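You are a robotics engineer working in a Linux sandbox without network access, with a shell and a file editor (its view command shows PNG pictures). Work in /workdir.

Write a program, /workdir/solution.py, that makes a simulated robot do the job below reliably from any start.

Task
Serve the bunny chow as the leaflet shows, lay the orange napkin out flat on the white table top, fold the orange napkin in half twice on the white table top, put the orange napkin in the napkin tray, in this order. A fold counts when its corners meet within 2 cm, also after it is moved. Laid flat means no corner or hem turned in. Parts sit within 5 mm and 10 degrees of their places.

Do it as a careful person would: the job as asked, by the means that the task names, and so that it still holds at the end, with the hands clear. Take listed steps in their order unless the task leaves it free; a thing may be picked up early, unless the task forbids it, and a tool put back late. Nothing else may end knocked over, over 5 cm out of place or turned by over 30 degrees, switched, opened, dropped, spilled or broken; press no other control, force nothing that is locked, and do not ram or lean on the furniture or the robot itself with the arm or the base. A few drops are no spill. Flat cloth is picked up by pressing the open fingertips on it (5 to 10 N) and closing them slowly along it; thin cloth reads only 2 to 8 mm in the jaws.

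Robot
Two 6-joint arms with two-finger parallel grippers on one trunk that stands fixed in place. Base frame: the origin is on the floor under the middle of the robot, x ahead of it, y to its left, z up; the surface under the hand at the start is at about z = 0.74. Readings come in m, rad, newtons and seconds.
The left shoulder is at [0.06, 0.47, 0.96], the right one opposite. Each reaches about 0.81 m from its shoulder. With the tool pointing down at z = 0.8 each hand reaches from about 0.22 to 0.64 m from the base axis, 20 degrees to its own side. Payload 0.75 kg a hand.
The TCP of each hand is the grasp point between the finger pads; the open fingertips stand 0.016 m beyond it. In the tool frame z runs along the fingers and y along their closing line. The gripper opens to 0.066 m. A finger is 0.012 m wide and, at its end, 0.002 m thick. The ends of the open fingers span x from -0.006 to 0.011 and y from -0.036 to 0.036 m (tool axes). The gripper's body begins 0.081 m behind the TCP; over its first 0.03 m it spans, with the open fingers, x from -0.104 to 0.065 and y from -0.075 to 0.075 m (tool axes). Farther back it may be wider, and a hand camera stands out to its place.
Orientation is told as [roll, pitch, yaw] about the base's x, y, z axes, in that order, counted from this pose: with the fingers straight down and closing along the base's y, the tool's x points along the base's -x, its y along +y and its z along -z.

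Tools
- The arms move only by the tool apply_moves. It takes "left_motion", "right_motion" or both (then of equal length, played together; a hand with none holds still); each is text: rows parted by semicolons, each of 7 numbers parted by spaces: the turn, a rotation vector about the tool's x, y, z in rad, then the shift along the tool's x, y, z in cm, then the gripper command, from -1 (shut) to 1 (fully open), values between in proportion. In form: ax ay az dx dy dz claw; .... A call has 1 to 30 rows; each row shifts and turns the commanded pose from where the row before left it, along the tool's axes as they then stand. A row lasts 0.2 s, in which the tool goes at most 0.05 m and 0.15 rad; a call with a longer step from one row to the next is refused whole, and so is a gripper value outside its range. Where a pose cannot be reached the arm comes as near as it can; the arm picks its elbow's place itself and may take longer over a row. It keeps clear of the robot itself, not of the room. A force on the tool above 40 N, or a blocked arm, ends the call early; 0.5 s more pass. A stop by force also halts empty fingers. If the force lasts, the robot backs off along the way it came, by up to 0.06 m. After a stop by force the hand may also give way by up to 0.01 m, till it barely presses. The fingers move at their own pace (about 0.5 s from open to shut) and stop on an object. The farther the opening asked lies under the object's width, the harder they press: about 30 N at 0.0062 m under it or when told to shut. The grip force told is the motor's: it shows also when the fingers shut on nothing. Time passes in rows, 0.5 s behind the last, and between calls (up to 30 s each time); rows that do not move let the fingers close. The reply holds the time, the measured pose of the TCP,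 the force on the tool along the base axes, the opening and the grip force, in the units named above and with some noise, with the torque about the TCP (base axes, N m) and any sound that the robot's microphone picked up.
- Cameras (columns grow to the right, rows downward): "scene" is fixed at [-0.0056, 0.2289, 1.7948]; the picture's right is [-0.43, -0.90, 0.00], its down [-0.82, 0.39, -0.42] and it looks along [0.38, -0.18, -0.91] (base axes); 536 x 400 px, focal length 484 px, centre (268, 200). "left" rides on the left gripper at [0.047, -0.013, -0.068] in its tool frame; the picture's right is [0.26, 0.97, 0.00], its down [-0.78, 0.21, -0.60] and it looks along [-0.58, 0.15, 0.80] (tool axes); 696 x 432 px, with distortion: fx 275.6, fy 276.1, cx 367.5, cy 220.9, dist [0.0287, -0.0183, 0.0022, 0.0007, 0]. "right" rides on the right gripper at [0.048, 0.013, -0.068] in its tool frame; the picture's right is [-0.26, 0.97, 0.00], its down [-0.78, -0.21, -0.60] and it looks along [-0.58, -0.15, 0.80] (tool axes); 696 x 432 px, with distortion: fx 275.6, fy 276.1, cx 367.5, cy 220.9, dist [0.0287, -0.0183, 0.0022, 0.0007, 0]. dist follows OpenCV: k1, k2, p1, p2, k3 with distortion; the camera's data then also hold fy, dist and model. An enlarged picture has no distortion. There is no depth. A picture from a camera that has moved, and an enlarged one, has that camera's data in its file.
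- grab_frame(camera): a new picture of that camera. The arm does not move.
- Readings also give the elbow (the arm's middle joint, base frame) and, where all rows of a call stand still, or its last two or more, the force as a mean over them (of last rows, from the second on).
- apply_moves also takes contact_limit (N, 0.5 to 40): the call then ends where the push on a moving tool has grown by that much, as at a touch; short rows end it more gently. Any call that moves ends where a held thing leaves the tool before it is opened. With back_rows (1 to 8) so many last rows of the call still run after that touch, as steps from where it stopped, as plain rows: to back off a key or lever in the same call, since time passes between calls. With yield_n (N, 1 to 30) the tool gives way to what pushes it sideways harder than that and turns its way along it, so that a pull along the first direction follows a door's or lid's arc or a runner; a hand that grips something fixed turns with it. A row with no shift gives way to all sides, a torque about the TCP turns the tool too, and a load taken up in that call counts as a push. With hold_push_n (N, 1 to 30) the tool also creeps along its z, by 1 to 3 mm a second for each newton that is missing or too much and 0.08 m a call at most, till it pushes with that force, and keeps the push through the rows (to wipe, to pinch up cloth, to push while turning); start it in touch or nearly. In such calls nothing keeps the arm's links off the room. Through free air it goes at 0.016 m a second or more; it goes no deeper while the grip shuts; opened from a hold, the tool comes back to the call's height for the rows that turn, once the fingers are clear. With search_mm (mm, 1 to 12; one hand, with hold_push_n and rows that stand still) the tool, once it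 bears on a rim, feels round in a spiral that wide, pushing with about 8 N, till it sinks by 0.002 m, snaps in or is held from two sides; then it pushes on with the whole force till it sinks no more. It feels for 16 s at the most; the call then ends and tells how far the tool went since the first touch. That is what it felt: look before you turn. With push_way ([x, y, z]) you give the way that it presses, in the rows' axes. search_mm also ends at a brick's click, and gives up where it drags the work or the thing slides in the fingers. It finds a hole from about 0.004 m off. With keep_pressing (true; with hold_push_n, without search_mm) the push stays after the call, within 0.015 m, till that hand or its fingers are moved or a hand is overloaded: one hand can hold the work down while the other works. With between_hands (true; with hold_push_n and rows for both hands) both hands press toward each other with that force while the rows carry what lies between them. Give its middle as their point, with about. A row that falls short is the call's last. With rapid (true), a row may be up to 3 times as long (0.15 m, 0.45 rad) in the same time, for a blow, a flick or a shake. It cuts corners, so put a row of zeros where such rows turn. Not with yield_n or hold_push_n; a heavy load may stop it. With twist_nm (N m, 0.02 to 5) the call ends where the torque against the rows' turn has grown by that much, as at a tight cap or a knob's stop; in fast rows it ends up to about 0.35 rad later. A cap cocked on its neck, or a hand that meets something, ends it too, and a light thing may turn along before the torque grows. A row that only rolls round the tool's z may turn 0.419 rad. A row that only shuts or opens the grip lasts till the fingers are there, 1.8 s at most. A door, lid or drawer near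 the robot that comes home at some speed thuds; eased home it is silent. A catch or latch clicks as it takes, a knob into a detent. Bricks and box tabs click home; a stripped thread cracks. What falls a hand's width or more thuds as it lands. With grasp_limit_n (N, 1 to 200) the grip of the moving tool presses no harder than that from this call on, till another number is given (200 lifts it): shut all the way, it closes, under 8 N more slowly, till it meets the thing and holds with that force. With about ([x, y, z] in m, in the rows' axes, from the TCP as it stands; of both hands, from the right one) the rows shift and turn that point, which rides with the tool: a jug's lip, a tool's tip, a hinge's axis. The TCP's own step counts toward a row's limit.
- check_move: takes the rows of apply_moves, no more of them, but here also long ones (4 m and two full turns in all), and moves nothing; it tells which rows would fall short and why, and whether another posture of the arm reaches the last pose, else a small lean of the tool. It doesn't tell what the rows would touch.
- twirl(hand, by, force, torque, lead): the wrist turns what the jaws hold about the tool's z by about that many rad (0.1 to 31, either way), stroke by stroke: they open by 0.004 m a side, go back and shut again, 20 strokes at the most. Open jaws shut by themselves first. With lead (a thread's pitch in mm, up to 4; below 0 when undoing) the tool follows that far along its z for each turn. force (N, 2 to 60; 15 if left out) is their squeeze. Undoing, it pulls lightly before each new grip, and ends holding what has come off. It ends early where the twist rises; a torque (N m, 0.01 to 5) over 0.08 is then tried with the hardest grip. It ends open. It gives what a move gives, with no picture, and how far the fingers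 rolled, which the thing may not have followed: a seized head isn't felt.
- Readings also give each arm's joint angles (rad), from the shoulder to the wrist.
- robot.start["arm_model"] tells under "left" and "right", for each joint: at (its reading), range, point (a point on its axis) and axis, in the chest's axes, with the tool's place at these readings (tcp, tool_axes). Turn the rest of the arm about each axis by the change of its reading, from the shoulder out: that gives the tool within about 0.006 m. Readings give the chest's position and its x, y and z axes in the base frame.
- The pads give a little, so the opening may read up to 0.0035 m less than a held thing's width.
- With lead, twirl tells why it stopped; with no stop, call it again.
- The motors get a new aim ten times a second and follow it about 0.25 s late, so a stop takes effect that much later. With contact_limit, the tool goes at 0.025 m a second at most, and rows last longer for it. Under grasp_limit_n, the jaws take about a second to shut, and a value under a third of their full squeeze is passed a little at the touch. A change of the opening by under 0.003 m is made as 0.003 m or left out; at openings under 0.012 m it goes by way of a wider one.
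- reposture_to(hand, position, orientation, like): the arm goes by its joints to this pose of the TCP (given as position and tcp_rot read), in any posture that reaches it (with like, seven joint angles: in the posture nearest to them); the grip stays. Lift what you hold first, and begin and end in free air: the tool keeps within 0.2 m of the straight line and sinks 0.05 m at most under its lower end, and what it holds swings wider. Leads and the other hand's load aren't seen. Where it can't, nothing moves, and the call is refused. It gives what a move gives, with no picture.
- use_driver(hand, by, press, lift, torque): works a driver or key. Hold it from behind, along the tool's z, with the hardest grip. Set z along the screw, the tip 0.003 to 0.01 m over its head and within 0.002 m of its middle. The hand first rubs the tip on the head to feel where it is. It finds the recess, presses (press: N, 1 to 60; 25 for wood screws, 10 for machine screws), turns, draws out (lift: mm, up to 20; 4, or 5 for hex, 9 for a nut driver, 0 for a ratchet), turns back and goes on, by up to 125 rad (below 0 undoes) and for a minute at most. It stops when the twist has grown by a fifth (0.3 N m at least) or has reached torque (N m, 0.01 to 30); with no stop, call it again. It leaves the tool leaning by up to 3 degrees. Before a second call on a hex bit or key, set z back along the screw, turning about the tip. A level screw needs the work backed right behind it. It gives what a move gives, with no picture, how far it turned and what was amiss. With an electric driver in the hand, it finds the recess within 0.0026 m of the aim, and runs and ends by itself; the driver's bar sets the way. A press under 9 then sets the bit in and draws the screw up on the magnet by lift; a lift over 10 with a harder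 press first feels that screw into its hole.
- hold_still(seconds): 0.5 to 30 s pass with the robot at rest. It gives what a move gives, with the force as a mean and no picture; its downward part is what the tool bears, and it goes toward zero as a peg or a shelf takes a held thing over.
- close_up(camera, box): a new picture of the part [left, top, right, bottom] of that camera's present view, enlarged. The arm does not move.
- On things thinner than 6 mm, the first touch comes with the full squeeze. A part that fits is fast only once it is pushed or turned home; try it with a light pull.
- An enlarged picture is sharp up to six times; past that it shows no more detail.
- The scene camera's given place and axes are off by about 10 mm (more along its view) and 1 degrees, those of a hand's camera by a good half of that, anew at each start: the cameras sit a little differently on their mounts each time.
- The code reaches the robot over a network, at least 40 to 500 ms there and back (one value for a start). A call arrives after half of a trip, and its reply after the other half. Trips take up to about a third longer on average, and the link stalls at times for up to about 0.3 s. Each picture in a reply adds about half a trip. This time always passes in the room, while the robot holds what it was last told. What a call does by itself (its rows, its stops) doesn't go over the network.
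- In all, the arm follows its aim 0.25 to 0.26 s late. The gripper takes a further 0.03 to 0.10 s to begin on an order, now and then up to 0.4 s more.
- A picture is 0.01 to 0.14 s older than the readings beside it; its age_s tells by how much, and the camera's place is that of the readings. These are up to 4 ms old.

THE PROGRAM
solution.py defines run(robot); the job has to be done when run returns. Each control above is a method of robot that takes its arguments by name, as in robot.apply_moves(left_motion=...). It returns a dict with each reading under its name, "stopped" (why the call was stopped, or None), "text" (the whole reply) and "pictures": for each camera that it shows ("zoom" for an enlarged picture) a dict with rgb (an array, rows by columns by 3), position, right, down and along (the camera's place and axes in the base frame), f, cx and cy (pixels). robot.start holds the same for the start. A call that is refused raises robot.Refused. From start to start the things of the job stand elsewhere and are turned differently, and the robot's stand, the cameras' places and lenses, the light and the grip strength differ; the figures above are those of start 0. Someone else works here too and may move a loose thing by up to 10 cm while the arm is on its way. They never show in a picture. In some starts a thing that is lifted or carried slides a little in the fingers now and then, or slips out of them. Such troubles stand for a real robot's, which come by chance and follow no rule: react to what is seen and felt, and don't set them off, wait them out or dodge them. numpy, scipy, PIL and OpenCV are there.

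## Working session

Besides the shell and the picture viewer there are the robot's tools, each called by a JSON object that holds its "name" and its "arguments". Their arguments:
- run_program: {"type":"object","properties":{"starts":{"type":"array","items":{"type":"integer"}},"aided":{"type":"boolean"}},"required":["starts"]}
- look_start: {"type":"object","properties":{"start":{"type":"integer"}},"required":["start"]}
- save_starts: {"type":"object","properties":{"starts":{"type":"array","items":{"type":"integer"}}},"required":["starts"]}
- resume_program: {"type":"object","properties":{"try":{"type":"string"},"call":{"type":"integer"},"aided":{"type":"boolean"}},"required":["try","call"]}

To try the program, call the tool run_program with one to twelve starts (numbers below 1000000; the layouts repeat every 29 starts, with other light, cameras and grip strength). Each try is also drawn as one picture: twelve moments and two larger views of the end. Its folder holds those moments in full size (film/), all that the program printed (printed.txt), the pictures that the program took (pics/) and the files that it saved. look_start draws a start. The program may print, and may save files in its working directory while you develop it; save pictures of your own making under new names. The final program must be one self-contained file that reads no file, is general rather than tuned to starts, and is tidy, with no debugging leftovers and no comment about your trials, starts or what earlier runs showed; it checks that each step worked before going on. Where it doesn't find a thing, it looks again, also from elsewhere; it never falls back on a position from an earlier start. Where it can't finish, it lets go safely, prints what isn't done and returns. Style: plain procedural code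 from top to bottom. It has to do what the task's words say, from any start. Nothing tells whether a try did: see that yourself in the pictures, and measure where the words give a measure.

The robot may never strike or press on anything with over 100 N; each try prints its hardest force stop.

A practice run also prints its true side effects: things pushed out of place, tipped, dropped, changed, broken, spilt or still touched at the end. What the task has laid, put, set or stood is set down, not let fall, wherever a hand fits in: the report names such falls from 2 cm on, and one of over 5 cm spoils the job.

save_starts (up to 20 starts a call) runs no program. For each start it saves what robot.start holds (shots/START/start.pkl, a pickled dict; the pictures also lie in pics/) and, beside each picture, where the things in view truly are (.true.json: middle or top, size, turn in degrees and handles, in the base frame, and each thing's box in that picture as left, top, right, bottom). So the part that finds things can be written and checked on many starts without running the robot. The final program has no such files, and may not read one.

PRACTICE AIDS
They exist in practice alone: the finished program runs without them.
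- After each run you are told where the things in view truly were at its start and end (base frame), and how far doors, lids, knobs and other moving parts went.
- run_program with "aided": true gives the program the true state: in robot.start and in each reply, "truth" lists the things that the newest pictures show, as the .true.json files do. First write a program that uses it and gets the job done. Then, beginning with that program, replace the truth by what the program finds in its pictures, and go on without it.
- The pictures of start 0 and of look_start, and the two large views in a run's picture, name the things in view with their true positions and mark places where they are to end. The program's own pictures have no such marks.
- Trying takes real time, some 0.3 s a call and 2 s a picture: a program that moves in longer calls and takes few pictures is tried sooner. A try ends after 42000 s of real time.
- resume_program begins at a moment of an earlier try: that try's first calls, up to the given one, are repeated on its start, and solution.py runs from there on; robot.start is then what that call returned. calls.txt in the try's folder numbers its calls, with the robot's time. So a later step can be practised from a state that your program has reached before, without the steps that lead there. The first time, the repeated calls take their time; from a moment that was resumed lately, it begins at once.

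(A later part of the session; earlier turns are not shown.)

```bash
cd /workdir && cat src/p1_arms.py src/p6_board.py
```

```text
"""Serve the bunny chow, spread the napkin, fold it twice and put it in its tray.

Lengths are in metres, angles in radians.  A pose of a hand is
[x, y, z, roll, pitch, yaw], with x, y, z the point between its fingertips.
"""
import cv2
import numpy as np
from scipy import ndimage
from scipy.optimize import least_squares
from scipy.spatial.transform import Rotation

HANDS = ("left", "right")
SIDE = {"left": 1.0, "right": -1.0}
TABLE = 0.74
OPENING = 0.066
TIP = np.array([0.0035, 0.0, 0.016])
DOWN = np.diag([-1.0, 1.0, -1.0])
FLANGE = np.array([[0.0, 0.0, 1.0], [0.0, 1.0, 0.0], [-1.0, 0.0, 0.0]])
UPPER_ARM, ELBOW_BEND, FOREARM, WRIST = np.hypot(0.3, 0.06), np.arctan2(0.06, 0.3), 0.3, 0.2
JOINT_LOW = np.array([-2.9, -1.7, 0.2, -2.0, 0.22, -2.9])
JOINT_HIGH = np.array([2.9, 1.15, 2.95, 2.0, 2.1, 2.9])
# A first guess of how far each joint trails its command when it runs backward and forward.
TRAIL = np.array([[-0.002, -0.015, -0.008, -0.002, -0.005, -0.002], [0.002, 0.0, 0.0, 0.002, 0.0, 0.002]])

JOB = {}     # the robot, its last reply and the steps that are done
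ARM = {}     # for each hand: its calibration and what it was last told
PLACE = {}   # for each thing: [x, y, yaw], as last seen
LEVEL = {}   # for each thing that is not on the table top itself: the height of its underside


# ---------------------------------------------------------------- geometry

def turn(axis, angle):
    """Rotation matrices about the x (0), y (1) or z (2) axis."""
    angle = np.asarray(angle, float)
    i, j = (axis + 1) % 3, (axis + 2) % 3
    m = np.zeros(angle.shape + (3, 3))
    m[..., axis, axis] = 1.0
    m[..., i, i] = m[..., j, j] = np.cos(angle)
    m[..., j, i] = np.sin(angle)
    m[..., i, j] = -np.sin(angle)
    return m


def spin(vector):
    return Rotation.from_rotvec(vector).as_matrix()


def spin_of(matrix):
    return Rotation.from_matrix(matrix).as_rotvec()


def wrap(angle, period=2 * np.pi):
    return (angle + period / 2) % period - period / 2


def length(v):
    return np.linalg.norm(v, axis=-1)


def unit(v):
    return v / np.maximum(length(v), 1e-9)[..., None]


def heading(v):
    return np.arctan2(v[..., 1], v[..., 0])


def way(angle):
    return np.stack([np.cos(angle), np.sin(angle)], -1)


def at_height(xy, z):
    xy = np.asarray(xy, float)[..., :2]
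    return np.concatenate([xy, np.broadcast_to(z, xy.shape[:-1])[..., None]], -1)


def attitude(pose):
    """The tool's axes (as columns) at these poses."""
    return turn(2, pose[..., 5]) @ turn(1, pose[..., 4]) @ turn(0, pose[..., 3]) @ DOWN


def make_pose(hand, point, axes):
    """The pose with this point and these axes, its yaw on the turn the wrist can take."""
    pose = np.r_[point, Rotation.from_matrix(axes @ DOWN).as_euler("xyz")]
    outward = bearing(hand, point)
    pose[5] = outward + wrap(pose[5] - outward)
    return pose


def raised(pose, by):
    return pose + np.array([0, 0, by, 0, 0, 0])


def other(hand):
    return "right" if hand == "left" else "left"


# ---------------------------------------------------------------- arms

def bearing(hand, point):
    return heading(np.asarray(point)[..., :2] - ARM[hand]["shoulder"][:2])


def forward(hand, q):
    """TCP and tool axes for these joint angles."""
    waist = turn(2, q[..., 0])
    upper = waist @ turn(1, q[..., 1] + ELBOW_BEND)
    fore = waist @ turn(1, q[..., 1] + q[..., 2] - np.pi / 2)
    axes = fore @ turn(0, q[..., 3]) @ turn(1, q[..., 4]) @ turn(0, q[..., 5]) @ FLANGE
    tcp = UPPER_ARM * upper[..., 2] + FOREARM * fore[..., 0] + WRIST * axes[..., 2]
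    return ARM[hand]["shoulder"] + tcp, axes


def inverse(hand, tcp, axes, longest=UPPER_ARM + FOREARM - 1e-4):
    """Joint angles, elbow up; a pose beyond reach gives the arm stretched towards it."""
    w = tcp - WRIST * axes[..., 2] - ARM[hand]["shoulder"]
    span = np.minimum(length(w), longest)
    rise = np.arctan2(length(w[..., :2]), w[..., 2])
    upper = rise - np.arccos((UPPER_ARM ** 2 + span ** 2 - FOREARM ** 2) / (2 * UPPER_ARM * span))
    fore = np.arctan2(UPPER_ARM * np.cos(upper) - span * np.cos(rise),
                      span * np.sin(rise) - UPPER_ARM * np.sin(upper))
    m = np.swapaxes(turn(2, heading(w)) @ turn(1, fore), -1, -2) @ axes @ FLANGE.T
    return np.stack([heading(w), upper - ELBOW_BEND, fore - upper + ELBOW_BEND + np.pi / 2,
                     np.arctan2(m[..., 1, 0], -m[..., 2, 0]), np.arccos(np.clip(m[..., 0, 0], -1, 1)),
                     np.arctan2(m[..., 0, 1], m[..., 0, 2])], -1)


def joints_for(hand, pose):
    """The joint readings at which the fingertips truly are at this pose."""
    fault, axes = ARM[hand]["fault"], attitude(pose)
    return inverse(hand, pose[..., :3] - axes @ TIP - fault[6:9], axes, 0.602) - fault[:6]


def true_tool(hand, q, fault):
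    """True TCP and axes at these readings.  A fault holds the six joint offsets,
    the shift of the arm's foot, and the shift and turn of the hand's camera."""
    tcp, axes = forward(hand, q + fault[:6])
    return tcp + fault[6:9], axes


def reachable(hand, pose):
    q = joints_for(hand, pose)
    bend = q[..., 2] + ARM[hand]["fault"][2]
    return ((q > JOINT_LOW) & (q < JOINT_HIGH)).all(-1) & (bend > 0.46)


def read_tool(hand, reply):
    angles = np.r_[0.0, 0.0, 0.0, reply[hand + "_tcp_rot"]]
    return np.array(reply[hand + "_position"], float), attitude(angles)


def read_joints(hand):
    return inverse(hand, *read_tool(hand, JOB["reply"]))


def where(hand):
    """The pose at which the fingertips are now."""
    tcp, axes = true_tool(hand, read_joints(hand), ARM[hand]["fault"])
    return make_pose(hand, tcp + axes @ TIP, axes)


def gap(hand):
    return JOB["reply"][hand + "_finger_gap"]


def begin(robot):
    for state in (JOB, ARM, PLACE, LEVEL):
        state.clear()
    JOB.update(robot=robot, reply=robot.start, done=[])
    for hand in HANDS:
        tcp, axes = read_tool(hand, robot.start)
        picture = robot.start["pictures"][hand]
        shoulder = np.add(robot.start["chest position"], robot.start["arm_model"][hand]["point"][1])
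        ARM[hand] = dict(shoulder=shoulder, fault=np.zeros(15), lead=np.zeros(6), trail=TRAIL.copy(), aim=(tcp, axes),
                         opening=gap(hand), white=None, drifted=True,
                         mount=(axes.T @ (picture["position"] - tcp), axes.T @ camera_axes(picture)))
        ARM[hand]["goal"] = where(hand)


def learn_trail(hand, commands, before):
    """Note how far the joints that ran in this move trail their commands."""
    q = read_joints(hand)
    last_step = commands[-1] - commands[max(len(commands) - 4, 0)]
    for trail, sign in zip(ARM[hand]["trail"], (-1, 1)):
        ran = (sign * (q - before) > 0.008) & (sign * last_step > 0.003)
        trail += 0.35 * np.clip(commands[-1] - q - trail, -0.015, 0.015) * ran


def play(paths, **options):
    """Run rows of [pose, opening] for one or both hands.  True if nothing stopped them."""
    count = max(len(path) for path in paths.values())
    for first in range(0, count, 30):
        motions, commands = {}, {}
        for hand, path in paths.items():
            arm = ARM[hand]
            part = np.asarray(path)[np.minimum(np.arange(first, min(first + 30, count)), len(path) - 1)]
            commands[hand] = np.vstack([inverse(hand, *arm["aim"]), joints_for(hand, part[:, :6]) + arm["lead"]])
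            aims = [arm["aim"], *zip(*forward(hand, commands[hand][1:]))]
            rows = [np.r_[spin_of(a.T @ b), a.T @ (q - p) * 100, np.clip(2 * opening / OPENING - 1, -1, 1)]
                    for (p, a), (q, b), opening in zip(aims, aims[1:], part[:, 6])]
            motions[hand + "_motion"] = ";".join(" ".join("%.5f" % v for v in row) for row in rows)
            arm.update(aim=aims[-1], goal=part[-1, :6], opening=part[-1, 6])
        before = {hand: read_joints(hand) for hand in paths}
        reply = JOB["reply"] = JOB["robot"].apply_moves(**motions, **options)
        for hand in paths:
            if reply["stopped"] or "hold_push_n" in options or any(key.startswith(hand + " hand") for key in reply):
                ARM[hand].update(aim=read_tool(hand, reply), goal=where(hand), lead=np.zeros(6), drifted=True)
            else:
                learn_trail(hand, commands[hand], before[hand])
        if reply["stopped"]:
            return False
    return True


def line(start, end, count, opening):
    """Rows from one pose to another that set off and arrive gently."""
    s = np.arange(1, count + 1) / count
    s = 0.5 * s + 0.25 * (1 - np.cos(np.pi * s))
    return np.c_[start + s[:, None] * (end - start), np.full(count, opening)]


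def glide(routes, pace=0.03, opening=None, fine=False, **options):
    """Take the hands together through their lists of poses, by pace per row.
    A fine move keeps the lead that was learnt against the joints' friction."""
    routes = {hand: np.vstack([ARM[hand]["goal"], route]) for hand, route in routes.items()}
    paths = {hand: [] for hand in routes}
    for leg in range(max(len(route) for route in routes.values()) - 1):
        ends = {hand: route[np.minimum([leg, leg + 1], len(route) - 1)] for hand, route in routes.items()}
        count = max(max(length(b[:3] - a[:3]) / pace, length(b[3:] - a[3:]) / min(0.1, 5 * pace))
                    for a, b in ends.values())
        for hand, (a, b) in ends.items():
            width = ARM[hand]["opening"] if opening is None else opening
            paths[hand].extend(line(a, b, int(count) + 1, width))
    if not fine:
        for hand in routes:
            ARM[hand]["lead"] = np.zeros(6)
    return play(paths, **options)


def creep(poses, pace=0.008):
    """A short, exact move: the command runs ahead of each joint by as much as that joint will trail it."""
    for hand, pose in poses.items():
        arm, q = ARM[hand], read_joints(hand)
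        to_go, lag = joints_for(hand, pose) - q, inverse(hand, *arm["aim"]) - q
        back, forth = 0.7 * arm["trail"] + 0.3 * arm["trail"].mean(0)
        lead = np.where(to_go > 0.0015, np.maximum(lag, forth), np.where(to_go < -0.0015, np.minimum(lag, back), lag))
        arm["lead"] = np.clip(lead, -0.06, 0.06)
    return glide(poses, pace, fine=True)


def trim(hands, within, tries=3):
    """Correct these hands sideways, at the height they have got to."""
    for _ in range(tries):
        misses = {hand: where(hand) - ARM[hand]["goal"] for hand in hands}
        astray = {hand: raised(ARM[hand]["goal"], miss[2]) for hand, miss in misses.items()
                  if length(miss[:2]) > within or length(wrap(miss[3:])) > 0.02}
        if not astray:
            return
        creep(astray)


def renew_aim(hand):
    """After a touch the commanded pose is known only roughly: set it anew, in free air."""
    arm = ARM[hand]
    if arm["drifted"]:
        tcp, axes = arm["aim"]
        try:
            JOB["reply"] = JOB["robot"].reposture_to(
                hand=hand, position=tcp.tolist(), like=JOB["reply"][hand + "_joint angles"],
                orientation=Rotation.from_matrix(axes @ DOWN).as_euler("xyz").tolist())
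            arm["drifted"] = False
        except JOB["robot"].Refused:
            pass


def set_opening(hands, opening, rows=1, **options):
    """Move the fingers to this opening in so many rows, with the hands still."""
    steps = np.arange(1, rows + 1) / rows
    return play({hand: [np.r_[ARM[hand]["goal"], gap(hand) + s * (opening - gap(hand))] for s in steps]
                 for hand in hands}, **options)


def rest_pose(hand):
    return np.array([0.3, 0.46 * SIDE[hand], 1.0, 0.0, 0.0, 0.0])


# ---------------------------------------------------------------- making room for the napkin

NAPKIN = 0.298


def napkin_spot():
    """The middle of the place where the napkin is to be spread: before the leaflet, beside the tray."""
    farthest = PLACE["leaflet"][0] if "leaflet" in PLACE else JOB["edge"] + 0.41
    x = min(max(JOB["edge"] + 0.185, 0.42), farthest - 0.185)
    return np.array([max(x, 0.365), min(0.03, outline("tray")[:, 1].min() - 0.19)])


def see_board():
    """Measure the board, looking farther around where it has been moved."""
    hand = nearer_hand(PLACE["board"])
    for distance, reach in ((0.3, 0.04), (0.36, 0.14)):
        view = look_at(hand, PLACE["board"], distance)
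        if measure(view, "board", 0.0) or measure(view, "board", reach):
            return True
    return False


def push_poses(hand, sign):
    """Leaning poses with both fingertips at the side of the board from which it is pushed to the left (1) or right (-1)."""
    yaw = PLACE["board"][2]
    push = sign * np.pi / 2 + wrap(yaw - sign * np.pi / 2, np.pi / 2)
    touch = PLACE["board"][:2] - SIZE["board"][int(abs(np.cos(push - yaw)) < 0.7)] * way(push)
    return unwound(hand, [[*touch, TABLE + 0.007, 0.0, -lean * np.cos(flip), push + flip]
                          for lean in np.arange(0.2, 1.05, 0.1) for flip in (0.0, np.pi)])


def slide_board(target):
    """Push the board, with what is on it, sideways to this point.  True once it is seen there."""
    for _ in range(8):
        if not see_board():
            return False
        ahead, aside = np.clip(target[:2] - PLACE["board"][:2], -0.06, 0.06)
        print('   slide', PLACE['board'], target)  #D
        if abs(aside) < 0.012:
            return True
        sign, plans = np.sign(aside), []
        before = np.array([0, -0.014 * sign, 0, 0, 0, 0])
        after = np.array([np.clip(ahead, -0.2 * abs(aside), 0.2 * abs(aside)), aside, 0, 0, 0, 0])
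        for hand in HANDS:
            poses = push_poses(hand, sign)
            cost = (awkwardness(hand, poses, np.full(len(poses), OPENING), ["board", "heap"]) + np.abs(poses[:, 4])
                    + strain(hand, poses + before) + strain(hand, poses + after))
            plans.append((cost.min(), hand, cost.argmin()))
        cost, hand, choice = min(plans)
        if cost > 100:
            return False
        planned = push_poses(hand, sign)[choice]
        print('   push', hand, planned, cost)  #D
        park(other(hand))
        travel(hand, raised(planned + before, 0.06), OPENING)
        measure(look(hand), "board", 0.14)
        pose = push_poses(hand, sign)[choice]
        if length(pose[:2] - planned[:2]) < 0.015:
            lower({hand: pose + before}, [0.03, 0.012, 0.0])
            creep({hand: pose + after}, pace=0.005)
            creep({hand: raised(pose + after + before, 0.008)})
            glide({hand: raised(pose + after + before, 0.07)}, pace=0.012, fine=True)
            renew_aim(hand)
            settle("board", PLACE["board"] + after[:3])
    return False


def make_room():
    """Push the board to the right until the napkin has room beside it."""
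    excess = outline("board")[:, 1].max() - (JOB["spot"][1] - 0.195)
    return excess < 0.012 or slide_board(PLACE["board"][:2] - [0, excess])
```

```bash
cd /workdir && cat src/p7_napkin.py dev_hooks.py
```

```text
# ---------------------------------------------------------------- seeing the napkin

def cloth_map(views, middle, radius, step):
    """A grid of points on the table, and how much each looks like the napkin; NaN where it is not seen."""
    points = at_height(grid(middle - radius, middle + radius, step), TABLE + 0.002)
    like = from_above(views, [likeness(view, "cloth") for view in views], points)
    for name in ("board", "tray"):
        like[distance_to(name, points)[0] < 0.004] = 0.0
    return points[..., :2], like


def find_corners(views, middle, radius, step=0.002):
    """Square corners of the cloth that lie flat on the table, as rows of [x, y, the way inward, score]."""
    half = int(0.04 / step)
    points, like = cloth_map(views, middle, radius + half * step, step)
    like, points = np.nan_to_num(like, nan=0.5), points[half:-half, half:-half]
    offsets, angles, scores = grid((-half * step,) * 2, ((half + 0.5) * step,) * 2, step), np.arange(0, 2 * np.pi, 0.08), []
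    for angle in angles:
        u, v = offsets @ way(angle - np.pi / 4), offsets @ way(angle + np.pi / 4)
        zones = [(like, (np.minimum(u, v) > 0.001) & (np.maximum(u, v) < 0.009))]
        for across, along in ((u, v), (v, u)):
            zones += [(image, (np.abs(across - side) < 0.002) & (np.abs(along - 0.018) < 0.018)) for image, side in ((like, 0.003), (1 - like, -0.003))]
        scores.append(np.prod([cv2.matchTemplate(image, (zone / zone.sum()).astype(np.float32), cv2.TM_CCORR) for image, zone in zones], 0))
    best, inward = np.max(scores, 0), angles[np.argmax(scores, 0)]
    peaks = (best == ndimage.maximum_filter(best, half)) & (best > 0.3)
    return np.c_[points[peaks], inward[peaks], best[peaks]][np.argsort(-best[peaks])]


def see_napkin():
    """Look down on the napkin until all of its outline has been seen.  Gives the pictures, or None."""
    for shift in (None, 0.03, -0.04):
        if shift or JOB["cloth"] is None:
            for hand in HANDS:
                travel(hand, overview_poses(hand, (shift or 0.0) * SIDE[hand])[0])
            JOB["cloth"] = find_cloth(overview(HANDS, shift or 0.0), (0.15, -0.4), (0.8, 0.7))
        if JOB["cloth"] is None:
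            continue
        middle = (JOB["cloth"].min(0) + JOB["cloth"].max(0)) / 2
        views, targets = [], [middle + [0.06, -0.03], middle + [-0.06, 0.0]]
        while targets and len(views) < 5:
            views.append(look_at("left", targets.pop(), 0.35))
            JOB["cloth"] = find_cloth(views, middle - 0.3, middle + 0.3, 0.002)
            if JOB["cloth"] is not None and not targets:
                around = JOB["cloth"] + 0.012 * unit(JOB["cloth"] - JOB["cloth"].mean(0))
                hidden = np.isnan(from_above(views, [likeness(view, "table") for view in views], at_height(around[None], TABLE))[0])
                targets = [around[hidden][hidden.sum() // 2]] if hidden.sum() > 2 else []
        if JOB["cloth"] is not None:
            return views
    return None


DIAGONAL = 0.416


def cloth_box():
    """The middle and the turn of the smallest rectangle around the napkin."""
    middle, _, degrees = cv2.minAreaRect((JOB["cloth"] * 1000).astype(np.float32))
    return np.r_[np.array(middle) / 1000, wrap(np.radians(degrees), np.pi / 2)]


def cloth_share():
    """The share of its full area that the napkin covers."""
    return cv2.contourArea((JOB["cloth"] * 1000).astype(np.float32)) / (1000 * NAPKIN) ** 2


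def spread_corners(views):
    """The corners of the spread napkin: far left, near left, near right, far right.
    For one that is turned in, the middle of the fold stands in with a score of 0."""
    box = cloth_box()
    found, corners = find_corners(views, box[:2], 0.24), []
    for outward in box[2] + np.pi / 4 + np.arange(4) * np.pi / 2:
        out, aside = own_frame(np.r_[box[:2], outward], JOB["cloth"]).T
        tip = JOB["cloth"][out.argmax()]
        near = found[(length(found[:, :2] - tip) < 0.016) & (np.abs(wrap(found[:, 2] - outward - np.pi)) < 0.5)]
        corners.append(near[0] if len(near) else np.r_[JOB["cloth"][(out - 0.25 * np.abs(aside)).argmax()], outward + np.pi, 0.0])
    return np.array(corners)


def blunt_corners():
    """Where the napkin's outline juts out, as rows like those of find_corners: a corner may be turned in there."""
    hull = cv2.approxPolyDP(cv2.convexHull((JOB["cloth"] * 1000).astype(np.float32)), 11, True)[:, 0] / 1000
    inward = unit(np.roll(hull, 1, 0) - hull) + unit(np.roll(hull, -1, 0) - hull)
    return np.c_[hull, heading(inward), 0.1 * length(inward)][length(inward) > 0.7]


def corner_pair(views):
    """Two corners that seem to be the ends of the far hem, by hand, or None."""
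    if cloth_share() > 0.6:
        return dict(zip(HANDS, spread_corners(views)[[0, 3]]))
    found = find_corners(views, JOB["cloth"].mean(0), 0.24)[:8]
    found = np.vstack([found, *(corner for corner in blunt_corners() if (length(found[:, :2] - corner[:2]) > 0.03).all())])
    print('   found', found.round(2).tolist())  #D
    pairs = [(a[3] + b[3] + 6 * min(length(a[:2] - b[:2]), 0.24) + a[1] - b[1] + 5 * (a[0] + b[0]), i, j)
             for i, a in enumerate(found) for j, b in enumerate(found) if a[1] > b[1] and 0.13 < length(a[:2] - b[:2]) < NAPKIN + 0.02]
    return dict(zip(HANDS, found[list(max(pairs)[1:])])) if pairs else None


# ---------------------------------------------------------------- handling the napkin

PINCH = 0.036
LEAN = -0.45


def cloth_pose(hand, point, height, yaw, opening=0.0, lean=0.0):
    """The pose nearest to this lean that reaches this point with this yaw, and its cost.  For a pinch, the fingertips are level."""
    angles = combinations(np.arange(-0.9, 0.91, 0.075) if opening < PINCH / 2 else [0.0], np.arange(-0.9, 0.91, 0.075), [yaw])
    poses = unwound(hand, np.c_[np.tile(at_height(point, TABLE + height), (len(angles), 1)), angles])
    cost = awkwardness(hand, poses, np.full(len(poses), opening), ["heap"]) + (angles[:, :2] - [0, lean]) ** 2 @ [4 + 800 * opening, 4]
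    return poses[cost.argmin()], cost.min()


def holds(hands):
    return all(gap(hand) > 0.001 for hand in hands)


def close_along(openings):
    """Close the fingers slowly to these openings while the hands creep, which keeps them closing evenly against the cloth."""
    rows = int(max(gap(hand) - opening for hand, opening in openings.items()) / 0.006) + 1
    return play({hand: [np.r_[raised(ARM[hand]["goal"], 0.0001 * step), gap(hand) + (opening - gap(hand)) * step / rows]
                        for step in range(1, rows + 1)] for hand, opening in openings.items()})


def gather(poses, openings, rest):
    """Press the open fingertips on the cloth and close them along it to the opening that is to remain: a ridge rises between them."""
    for hand in poses:
        ARM[hand]["opening"] = openings[hand]
    glide({hand: raised(pose, 0.04) for hand, pose in poses.items()}, pace=0.015, grasp_limit_n=200)
    lower(poses, [0.022, 0.01, 0.003])
    for _ in range(3):
        press(poses, V['force'], 0.012)
        print('   touch', *[(str(((where(h) - poses[h]) * 1e3).round()[:3].astype(int)) + ' %.0fN %.0f' % (push_felt(h), gap(h) * 1e3)) for h in poses], end='')  #D
        if close_along(dict.fromkeys(poses, rest)) or max(map(gap, poses)) < rest + 0.004:
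            break
    print(' loose', [round(gap(h) * 1e3) for h in poses], end='')  #D


def shut(hands):
    """Shut the fingers on the ridge between them.  True if all hands hold it."""
    if max(map(gap, hands)) > 0.017:
        close_along(dict.fromkeys(hands, 0.013))
    for _ in range(3):
        play({hand: [np.r_[raised(ARM[hand]["goal"], 0.0001), 0.0]] for hand in hands})
        if all(JOB["reply"][hand + "_grasp_force"] > 15 or gap(hand) < 0.004 for hand in hands):
            break
    print(' gap', [(gap(h), round(JOB['reply'][h + '_grasp_force'])) for h in hands], _, [round((where(h)[2] - TABLE) * 1e3) for h in hands])  #D
    return holds(hands)


def lift_off(hands, height=0.07):
    glide({hand: raised(where(hand), height) for hand in hands}, pace=0.015)
    for hand in hands:
        renew_aim(hand)


def smooth_down(poses, shift=(0.0, 0.0)):
    """Set the pinched cloth down, and stroke the pinch flat with the fingers, which open as the hands go on by this shift."""
    lower(poses, [0.014, 0.003])
    press(poses, 4.0, 0.012)
    steps = np.linspace(0.3, 1, 8)[:, None]
    play({hand: np.r_[ARM[hand]["goal"], 0.0] + steps * np.r_[shift, 0, 0, 0, 0, PINCH + 0.01] for hand in poses})
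    lift_off(poses)


def hover(poses):
    """Bring the open hands over these poses; a hand that has none goes out of the way."""
    for hand in HANDS:
        if hand not in poses:
            park(hand)
    for hand in sorted(poses, key=lambda hand: abs(ARM[hand]["goal"][1])):
        travel(hand, raised(backed(poses[hand], 0.06), 0.02), OPENING, skip=["heap"])


def closer_corner(hand, corner):
    """A corner as this hand's own camera shows it; the corner as given if only cloth is seen there, else None."""
    view = look(hand)
    found = find_corners([view], corner[:2], 0.02)
    if len(found) and found[0, 3] > 0.45 and abs(wrap(found[0, 2] - corner[2])) < 0.5:
        print('   corner', hand, (found[0] - corner).round(3))  #D
        return found[0]
    like = np.nan_to_num(cloth_map([view], corner[:2] + 0.03 * way(corner[2]), 0.01, 0.002)[1], nan=1.0).mean()
    print('   no corner', hand, like, found[:1])  #D
    return corner if like > 0.5 else None


def corner_pose(hand, corner):
    """The pose and cost of a pinch at this corner whose ridge runs about along the hem to the other hand."""
    hem, side = corner[2] + SIDE[hand] * np.pi / 4, corner[2] - SIDE[hand] * np.pi / 4
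    plans = []
    for twist in np.arange(-0.6, 0.61, 0.15):
        inset = np.array([0.013, 0.005]) + PINCH / 2 * np.abs([np.sin(twist), np.cos(twist)])
        pose, cost = cloth_pose(hand, corner[:2] + inset @ way(np.array([hem, side])), 0.0, hem + twist, PINCH, LEAN)
        plans.append((pose, cost + 4 * abs(twist)))
    return min(plans, key=lambda plan: plan[1])


def slide(route, opening=0.0):
    """Press the fingertips on the cloth at the first of these poses and slide it along the table through the others."""
    hover(route[0])
    glide({hand: raised(pose, 0.04) for hand, pose in route[0].items()}, pace=0.015, opening=opening)
    lower(route[0], [0.022, 0.012, 0.004])
    for poses in route[1:]:
        press(poses, 4.0, 0.012)
        glide({hand: raised(pose, 0.003) for hand, pose in poses.items()}, pace=0.01, fine=True)
    lift_off(route[0])


def stroke(start, shift):
    """Draw this point of the cloth along the table, with the hand that reaches it best."""
    plans = []
    for hand in HANDS:
        yaw = bearing(hand, start + shift / 2)
        (first, first_cost), (last, last_cost) = (cloth_pose(hand, point, 0.0, yaw) for point in (start, start + shift))
        plans.append((first_cost + last_cost, hand, first, last))
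    cost, hand, first, last = min(plans, key=lambda plan: plan[0])
    print('   stroke', hand, round(cost, 1), first[:2], shift)  #D
    if cost < 100:
        slide([{hand: first}, {hand: last}])


def outward_stroke(hand, corner, inward, pull):
    """The first and last pose of a fingertip that draws this corner outward, from as near to it as the hand reaches."""
    plans = []
    for inset, twist in combinations([0.016, 0.04, 0.07, 0.1], [-0.8, 0.0, 0.8]):
        last, cost = cloth_pose(hand, corner + (inset - pull) * inward, 0.0, bearing(hand, corner) + twist)
        first = last + np.r_[pull * inward, 0, 0, 0, 0]
        plans.append((cost + strain(hand, first) + 150 * inset, first, last))
    print('   pull', hand, round(min(p[0] for p in plans), 1), round(pull, 3))  #D
    return min(plans, key=lambda plan: plan[0])[1:]


def tighten(corners):
    """Draw the ridges out of the spread napkin: two fingertips pull the ends of its slacker diagonal apart."""
    ends = min(corners[[0, 2]], corners[[1, 3]], key=lambda ends: length(ends[0, :2] - ends[1, :2]) - 0.012 * (ends[:, 3].min() == 0))
    across = ends[1, :2] - ends[0, :2]
    pull = np.clip((DIAGONAL - length(across)) / 2 + 0.004, 0.006, 0.028)
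    strokes = {hand: outward_stroke(hand, end[:2], SIDE[hand] * unit(across), pull) for hand, end in zip(HANDS, ends)}
    slide([{hand: strokes[hand][step] for hand in HANDS} for step in (0, 1)])


def pair_poses(place, span, ahead, height, opening=0.0):
    """Both hands, leaning outward, at the ends of a line that runs across this place, so far ahead of it."""
    return {hand: cloth_pose(hand, laid([ahead, SIDE[hand] * span / 2], place), height, place[2] - SIDE[hand] * np.pi / 2, opening, LEAN)[0]
            for hand in HANDS}


def glide_pair(route, pace=0.015):
    glide({hand: [poses[hand] for poses in route] for hand in HANDS}, pace)


def hands_span():
    return length(where("left")[:2] - where("right")[:2])


def stretch(place, span, ahead, height):
    """Part the hands until the cloth between them holds them back.  Gives the span at which it is just taut."""
    for span in np.arange(span + 0.01, 0.33, 0.01):
        creep(pair_poses(place, span, ahead, height))
        if span - hands_span() > 0.004 or not holds(HANDS):
            break
    return hands_span() - 0.004


def hang_and_lay():
    """Lift the napkin by the two corners in hand, let it hang free and draw it down onto its place."""
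    place, span = np.r_[JOB["spot"], 0.0], min(0.22, hands_span())
    glide_pair([{hand: raised(where(hand), 0.04) for hand in HANDS}, pair_poses(place, span, -0.11, 0.31)], 0.02)
    span = stretch(place, span, -0.11, 0.31)
    print('   span', span, [gap(h) for h in HANDS]); nap()  #D
    glide_pair([pair_poses(place, span, ahead, height)
                for ahead, height in ((-0.163, 0.29), (-0.078, 0.188), (0.022, 0.104), (0.128, 0.05))], 0.02)
    glide_pair([pair_poses(place, span, 0.122, 0.02)], 0.01)
    nap()  #D
    smooth_down(pair_poses(place, span, 0.122, 0.0, PINCH / 3), (0.023, 0.0))
    JOB["cloth"] = JOB["spot"] + circle(0.1)


def take_corners(corners):
    """Pinch these corners, each with its hand.  True if both are held."""
    hover({hand: corner_pose(hand, corners[hand])[0] for hand in HANDS})
    seen = {hand: closer_corner(hand, corners[hand]) for hand in HANDS}
    if any(corner is None for corner in seen.values()):
        return False
    poses = {hand: corner_pose(hand, seen[hand])[0] for hand in HANDS}
    print('   take', poses)  #D
    gather(poses, dict.fromkeys(HANDS, PINCH), 0.013)
    if shut(poses):
        return True
    smooth_down(poses)
    return False


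def lay_flat():
    """Spread the napkin on its place.  Gives its corners once it is seen to lie flat, else None."""
    pulls = lifts = 0
    while lifts < 4:
        views = see_napkin()
        if views is None:
            return None
        corners, share = spread_corners(views), cloth_share()
        slack = DIAGONAL - length(corners[:2, :2] - corners[2:, :2]).min()
        nap('LAY share %.3f slack %.0f %s' % (share, slack * 1e3, corners[:, 3].round(2))); topmap('lay', views, cloth_box()[:2], marks=corners[:, :2])  #D
        if corners[:, 3].min() > 0 and share > 0.935 - 0.007 * pulls and slack < 0.01 + 0.002 * pulls:
            JOB["offsets"] = stripe_offsets(views)
            return corners
        if share > 0.8 and pulls < 4:
            pulls += 1
            tighten(corners)
            continue
        pair, pulls, lifts = corner_pair(views), 0, lifts + 1
        if pair is None:
            return None
        print('   pair', [pair[h].round(3) for h in HANDS])  #D
        hand = max(HANDS, key=lambda hand: corner_pose(hand, pair[hand])[1])
        if corner_pose(hand, pair[hand])[1] > 3:
            start = pair[hand][:2] + 0.02 * way(pair[hand][2])
            stroke(start, np.clip(JOB["spot"] + [0.05, SIDE[hand] * 0.12] - start, -0.08, 0.08))
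        elif take_corners(pair):
            hang_and_lay()
    return None


# ---- development hooks
import pickle as _pk, time as _time, copy as _copy, os as _os
np.set_printoptions(precision=4, suppress=True, linewidth=170)
_LOG = []
_DEV = dict(calls=0, n=0, truth={})
_mv = make_view
def make_view(hand, picture):
    v = _mv(hand, picture)
    _LOG.append(dict(hand=hand, picture=picture, reply={k: x for k, x in JOB['reply'].items() if k != 'pictures'}, arm=_copy.deepcopy(ARM), place=_copy.deepcopy(PLACE), level=dict(LEVEL), tag=JOB.get('tag'), truth=_copy.deepcopy(_DEV['truth']), call=_DEV['calls']))
    v['n'] = len(_LOG) - 1
    return v
class _Proxy:
    def __init__(s, r):
        s.r = r; s.start = r.start; s.Refused = r.Refused; s.note(r.start)
    def note(s, reply):
        for t in reply.get('truth', []): _DEV['truth'][t['name']] = t
    def __getattr__(s, k):
        f = getattr(s.r, k)
        def g(**a):
            r = f(**a); _DEV['calls'] += 1; s.note(r)
            if k == 'apply_moves' and (r['stopped'] or any(' hand' in q for q in r)): print('   [%d] stop:' % _DEV['calls'], (r['stopped'] or '')[11:70], [(q[:5], r[q][7:80]) for q in r if ' hand out' in q])
            return r
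        return g
_begin = begin
def begin(robot):
    _begin(_Proxy(robot))
def truth(name):
    for k, t in _DEV['truth'].items():
        if name in k and 'centre' in t: return t
def checkpoint(tag):
    print('checkpoint', tag, 'call', _DEV['calls'], 'time', JOB['reply']['time'])
    _pk.dump(dict(arm=ARM, place=PLACE, level=LEVEL, dev=_DEV, job={k: v for k, v in JOB.items() if k != 'robot'}), open('ck_%s.pkl' % tag, 'wb'))
def restore(robot, run, tag):
    d = _pk.load(open('/workdir/runs/%s/ck_%s.pkl' % (run, tag), 'rb'))
    ARM.update(d['arm']); [a.setdefault('trail', TRAIL.copy()) for a in ARM.values()]; PLACE.update(d['place']); LEVEL.update(d.get('level', {})); JOB.update(d['job']); _DEV.update(d['dev']); JOB['robot'] = _Proxy(robot)
def dump():
    _pk.dump(dict(log=_LOG, jl=_JL, arm=ARM, place=PLACE, start=JOB['robot'].start, job={k: v for k, v in JOB.items() if k not in ('robot', 'reply')}), open('log.pkl', 'wb'))
def st(tag='', hands=HANDS):
    r = JOB['reply']
    print(tag, 't', r['time'], *['%s %s F%s gap %.4f g%.0f' % (h[0], where(h).round(4), r[h + '_wrist_force'], gap(h), r[h + '_grasp_force']) for h in hands])
def snap(name, cam='scene', at=None, rad=0.3):
    r = JOB['robot']
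    if cam == 'scene' and at is not None:
        if 'scene' not in _DEV: _DEV['scene'] = {k: v for k, v in r.grab_frame(camera='scene')['pictures']['scene'].items() if k != 'rgb'}
        p = _DEV['scene']; l = (np.asarray(at) - p['position']) @ camera_axes(p); u, v = l[:2] / l[2] * p['f'] + [p['cx'], p['cy']]; s = rad * p['f'] / l[2]
        p = r.close_up(camera='scene', box=[int(max(0, u - s * 1.34)), int(max(0, v - s)), int(min(536, u + s * 1.34)), int(min(400, v + s))])['pictures']['zoom']
    elif cam == 'scene': p = r.grab_frame(camera=cam)['pictures'][cam]
    else: p = r.grab_frame(camera=cam)['pictures'][cam]; make_view(cam, p)
    _DEV['n'] += 1
    cv2.imwrite('x%02d_%s.png' % (_DEV['n'], name), p['rgb'][..., ::-1])
def nap(tag=''):
    n = truth('orange napkin'); C = np.array(n['own_corners'])
    print(tag, 'nap', n['own_corners'], n['lies_open'], n['top_z'], np.round([np.linalg.norm(C[a] - C[(a + 1) % 4]) for a in range(4)], 3), {k: v for k, v in n.items() if k not in ('own_corners', 'lies_open', 'top_z', 'box', 'name', 'corners', 'centre')}); return C
def topmap(name, views, c, rad=.22, marks=()):
    pts = at_height(grid(np.asarray(c[:2]) - rad, np.asarray(c[:2]) + rad, rad / 320), TABLE)
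    im = np.dstack([from_above(views, [np.where(v['free'], v['rgb'][..., k] / v['white'][k] * 200, np.nan).astype(np.float32) for v in views], pts) for k in (2, 1, 0)])
    im = np.ascontiguousarray(np.clip(np.nan_to_num(im), 0, 255).astype(np.uint8)[::-1, ::-1])
    px = lambda p: (int((c[1] + rad - p[1]) * 320 / rad), int((c[0] + rad - p[0]) * 320 / rad))
    for x in np.arange(0, .9, .1):
        for y in np.arange(-.7, .8, .1): cv2.drawMarker(im, px((x, y)), (255, 0, 0), 0, 7)
    cv2.putText(im, '%.2f %.2f' % tuple(c[:2]), (500, 630), 0, .6, (255, 0, 0), 2)
    t = truth('orange napkin')
    for i, p in enumerate(t['own_corners'] if t else []): cv2.circle(im, px(p), 3, (0, 255, 0), -1); cv2.putText(im, str(i), px(p), 0, .6, (0, 160, 0), 2)
    for p in marks: cv2.circle(im, px(p), 5, (255, 0, 255), 1)
    _DEV['n'] += 1; cv2.imwrite('x%02d_%s.png' % (_DEV['n'], name), im)
_NM={'loaf':'curry','plug':'plug','spoon':'spoon','chutney':'chutney','carrot':'carrot','raita':'raita'}
def seat_truth(n):
    b,t=truth('board'),truth(_NM[n]);B=np.r_[b['centre'][:2],np.radians(b['yaw'])]
    print('   TRUE',n,((own_frame(B,np.array(t['centre']))-SEATS[n][:2])*1e3).round(1),'yaw',round(np.degrees(wrap(np.radians(t['yaw'])-B[2],PERIOD.get(n,1e-9)))),'tilt',t['tilt'],t['foot_top_z'])
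_JL = []
_play0 = play
def play(paths, **o):
    q0 = {h: (inverse(h, *ARM[h]['aim']), read_joints(h)) for h in paths}
    cm = {h: joints_for(h, np.asarray(p)[:, :6]) + ARM[h]['lead'] for h, p in paths.items()}
    r = _play0(paths, **o)
    for h in paths: _JL.append(dict(hand=h, c0=q0[h][0], q0=q0[h][1], cmd=cm[h], q=read_joints(h), ok=r, o=o, call=_DEV['calls'], tag=JOB.get('tag'), F=JOB['reply'][h + '_wrist_force'], gap=gap(h)))
    return r
import builtins as _b
def say(*a): _b.print(*a); print(*a)
def print(*a, **k):
    with open('dev.txt', 'a') as f: _b.print(*a, **k, file=f)
def aim_truth(view, name, hold):
    t = truth(_NM[name]); tip, tool = view['tool']; mid = tip + tool @ (hold[0] + hold[1] @ [0, 0, SIZE[name][3] / 2])
    base = truth('curry') if name == 'plug' else truth('board'); est = PLACE['loaf' if name == 'plug' else 'board']
    if t and base: print('   EST-TRUE held', ((mid - t['centre']) * 1e3).round(1), 'base', ((est[:2] - base['centre'][:2]) * 1e3).round(1), 'yaw %.0f' % np.degrees(where(view['hand'])[5]))
def sidemap(view, points, ahead, hem):
    im = np.dstack([from_above([view], [np.where(view['free'], view['rgb'][..., k] / view['white'][k] * 200, np.nan).astype(np.float32)], points) for k in (2, 1, 0)])
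    im = cv2.resize(np.clip(np.nan_to_num(im), 0, 255).astype(np.uint8), None, fx=3, fy=3)
    for a in ahead: cv2.drawMarker(im, (int((hem + .025) * 3000), int((a + .095) * 3000)), (255, 0, 0), 0, 15, 2)
    _DEV['n'] += 1; cv2.imwrite('x%02d_side.png' % _DEV['n'], im[::-1])
```

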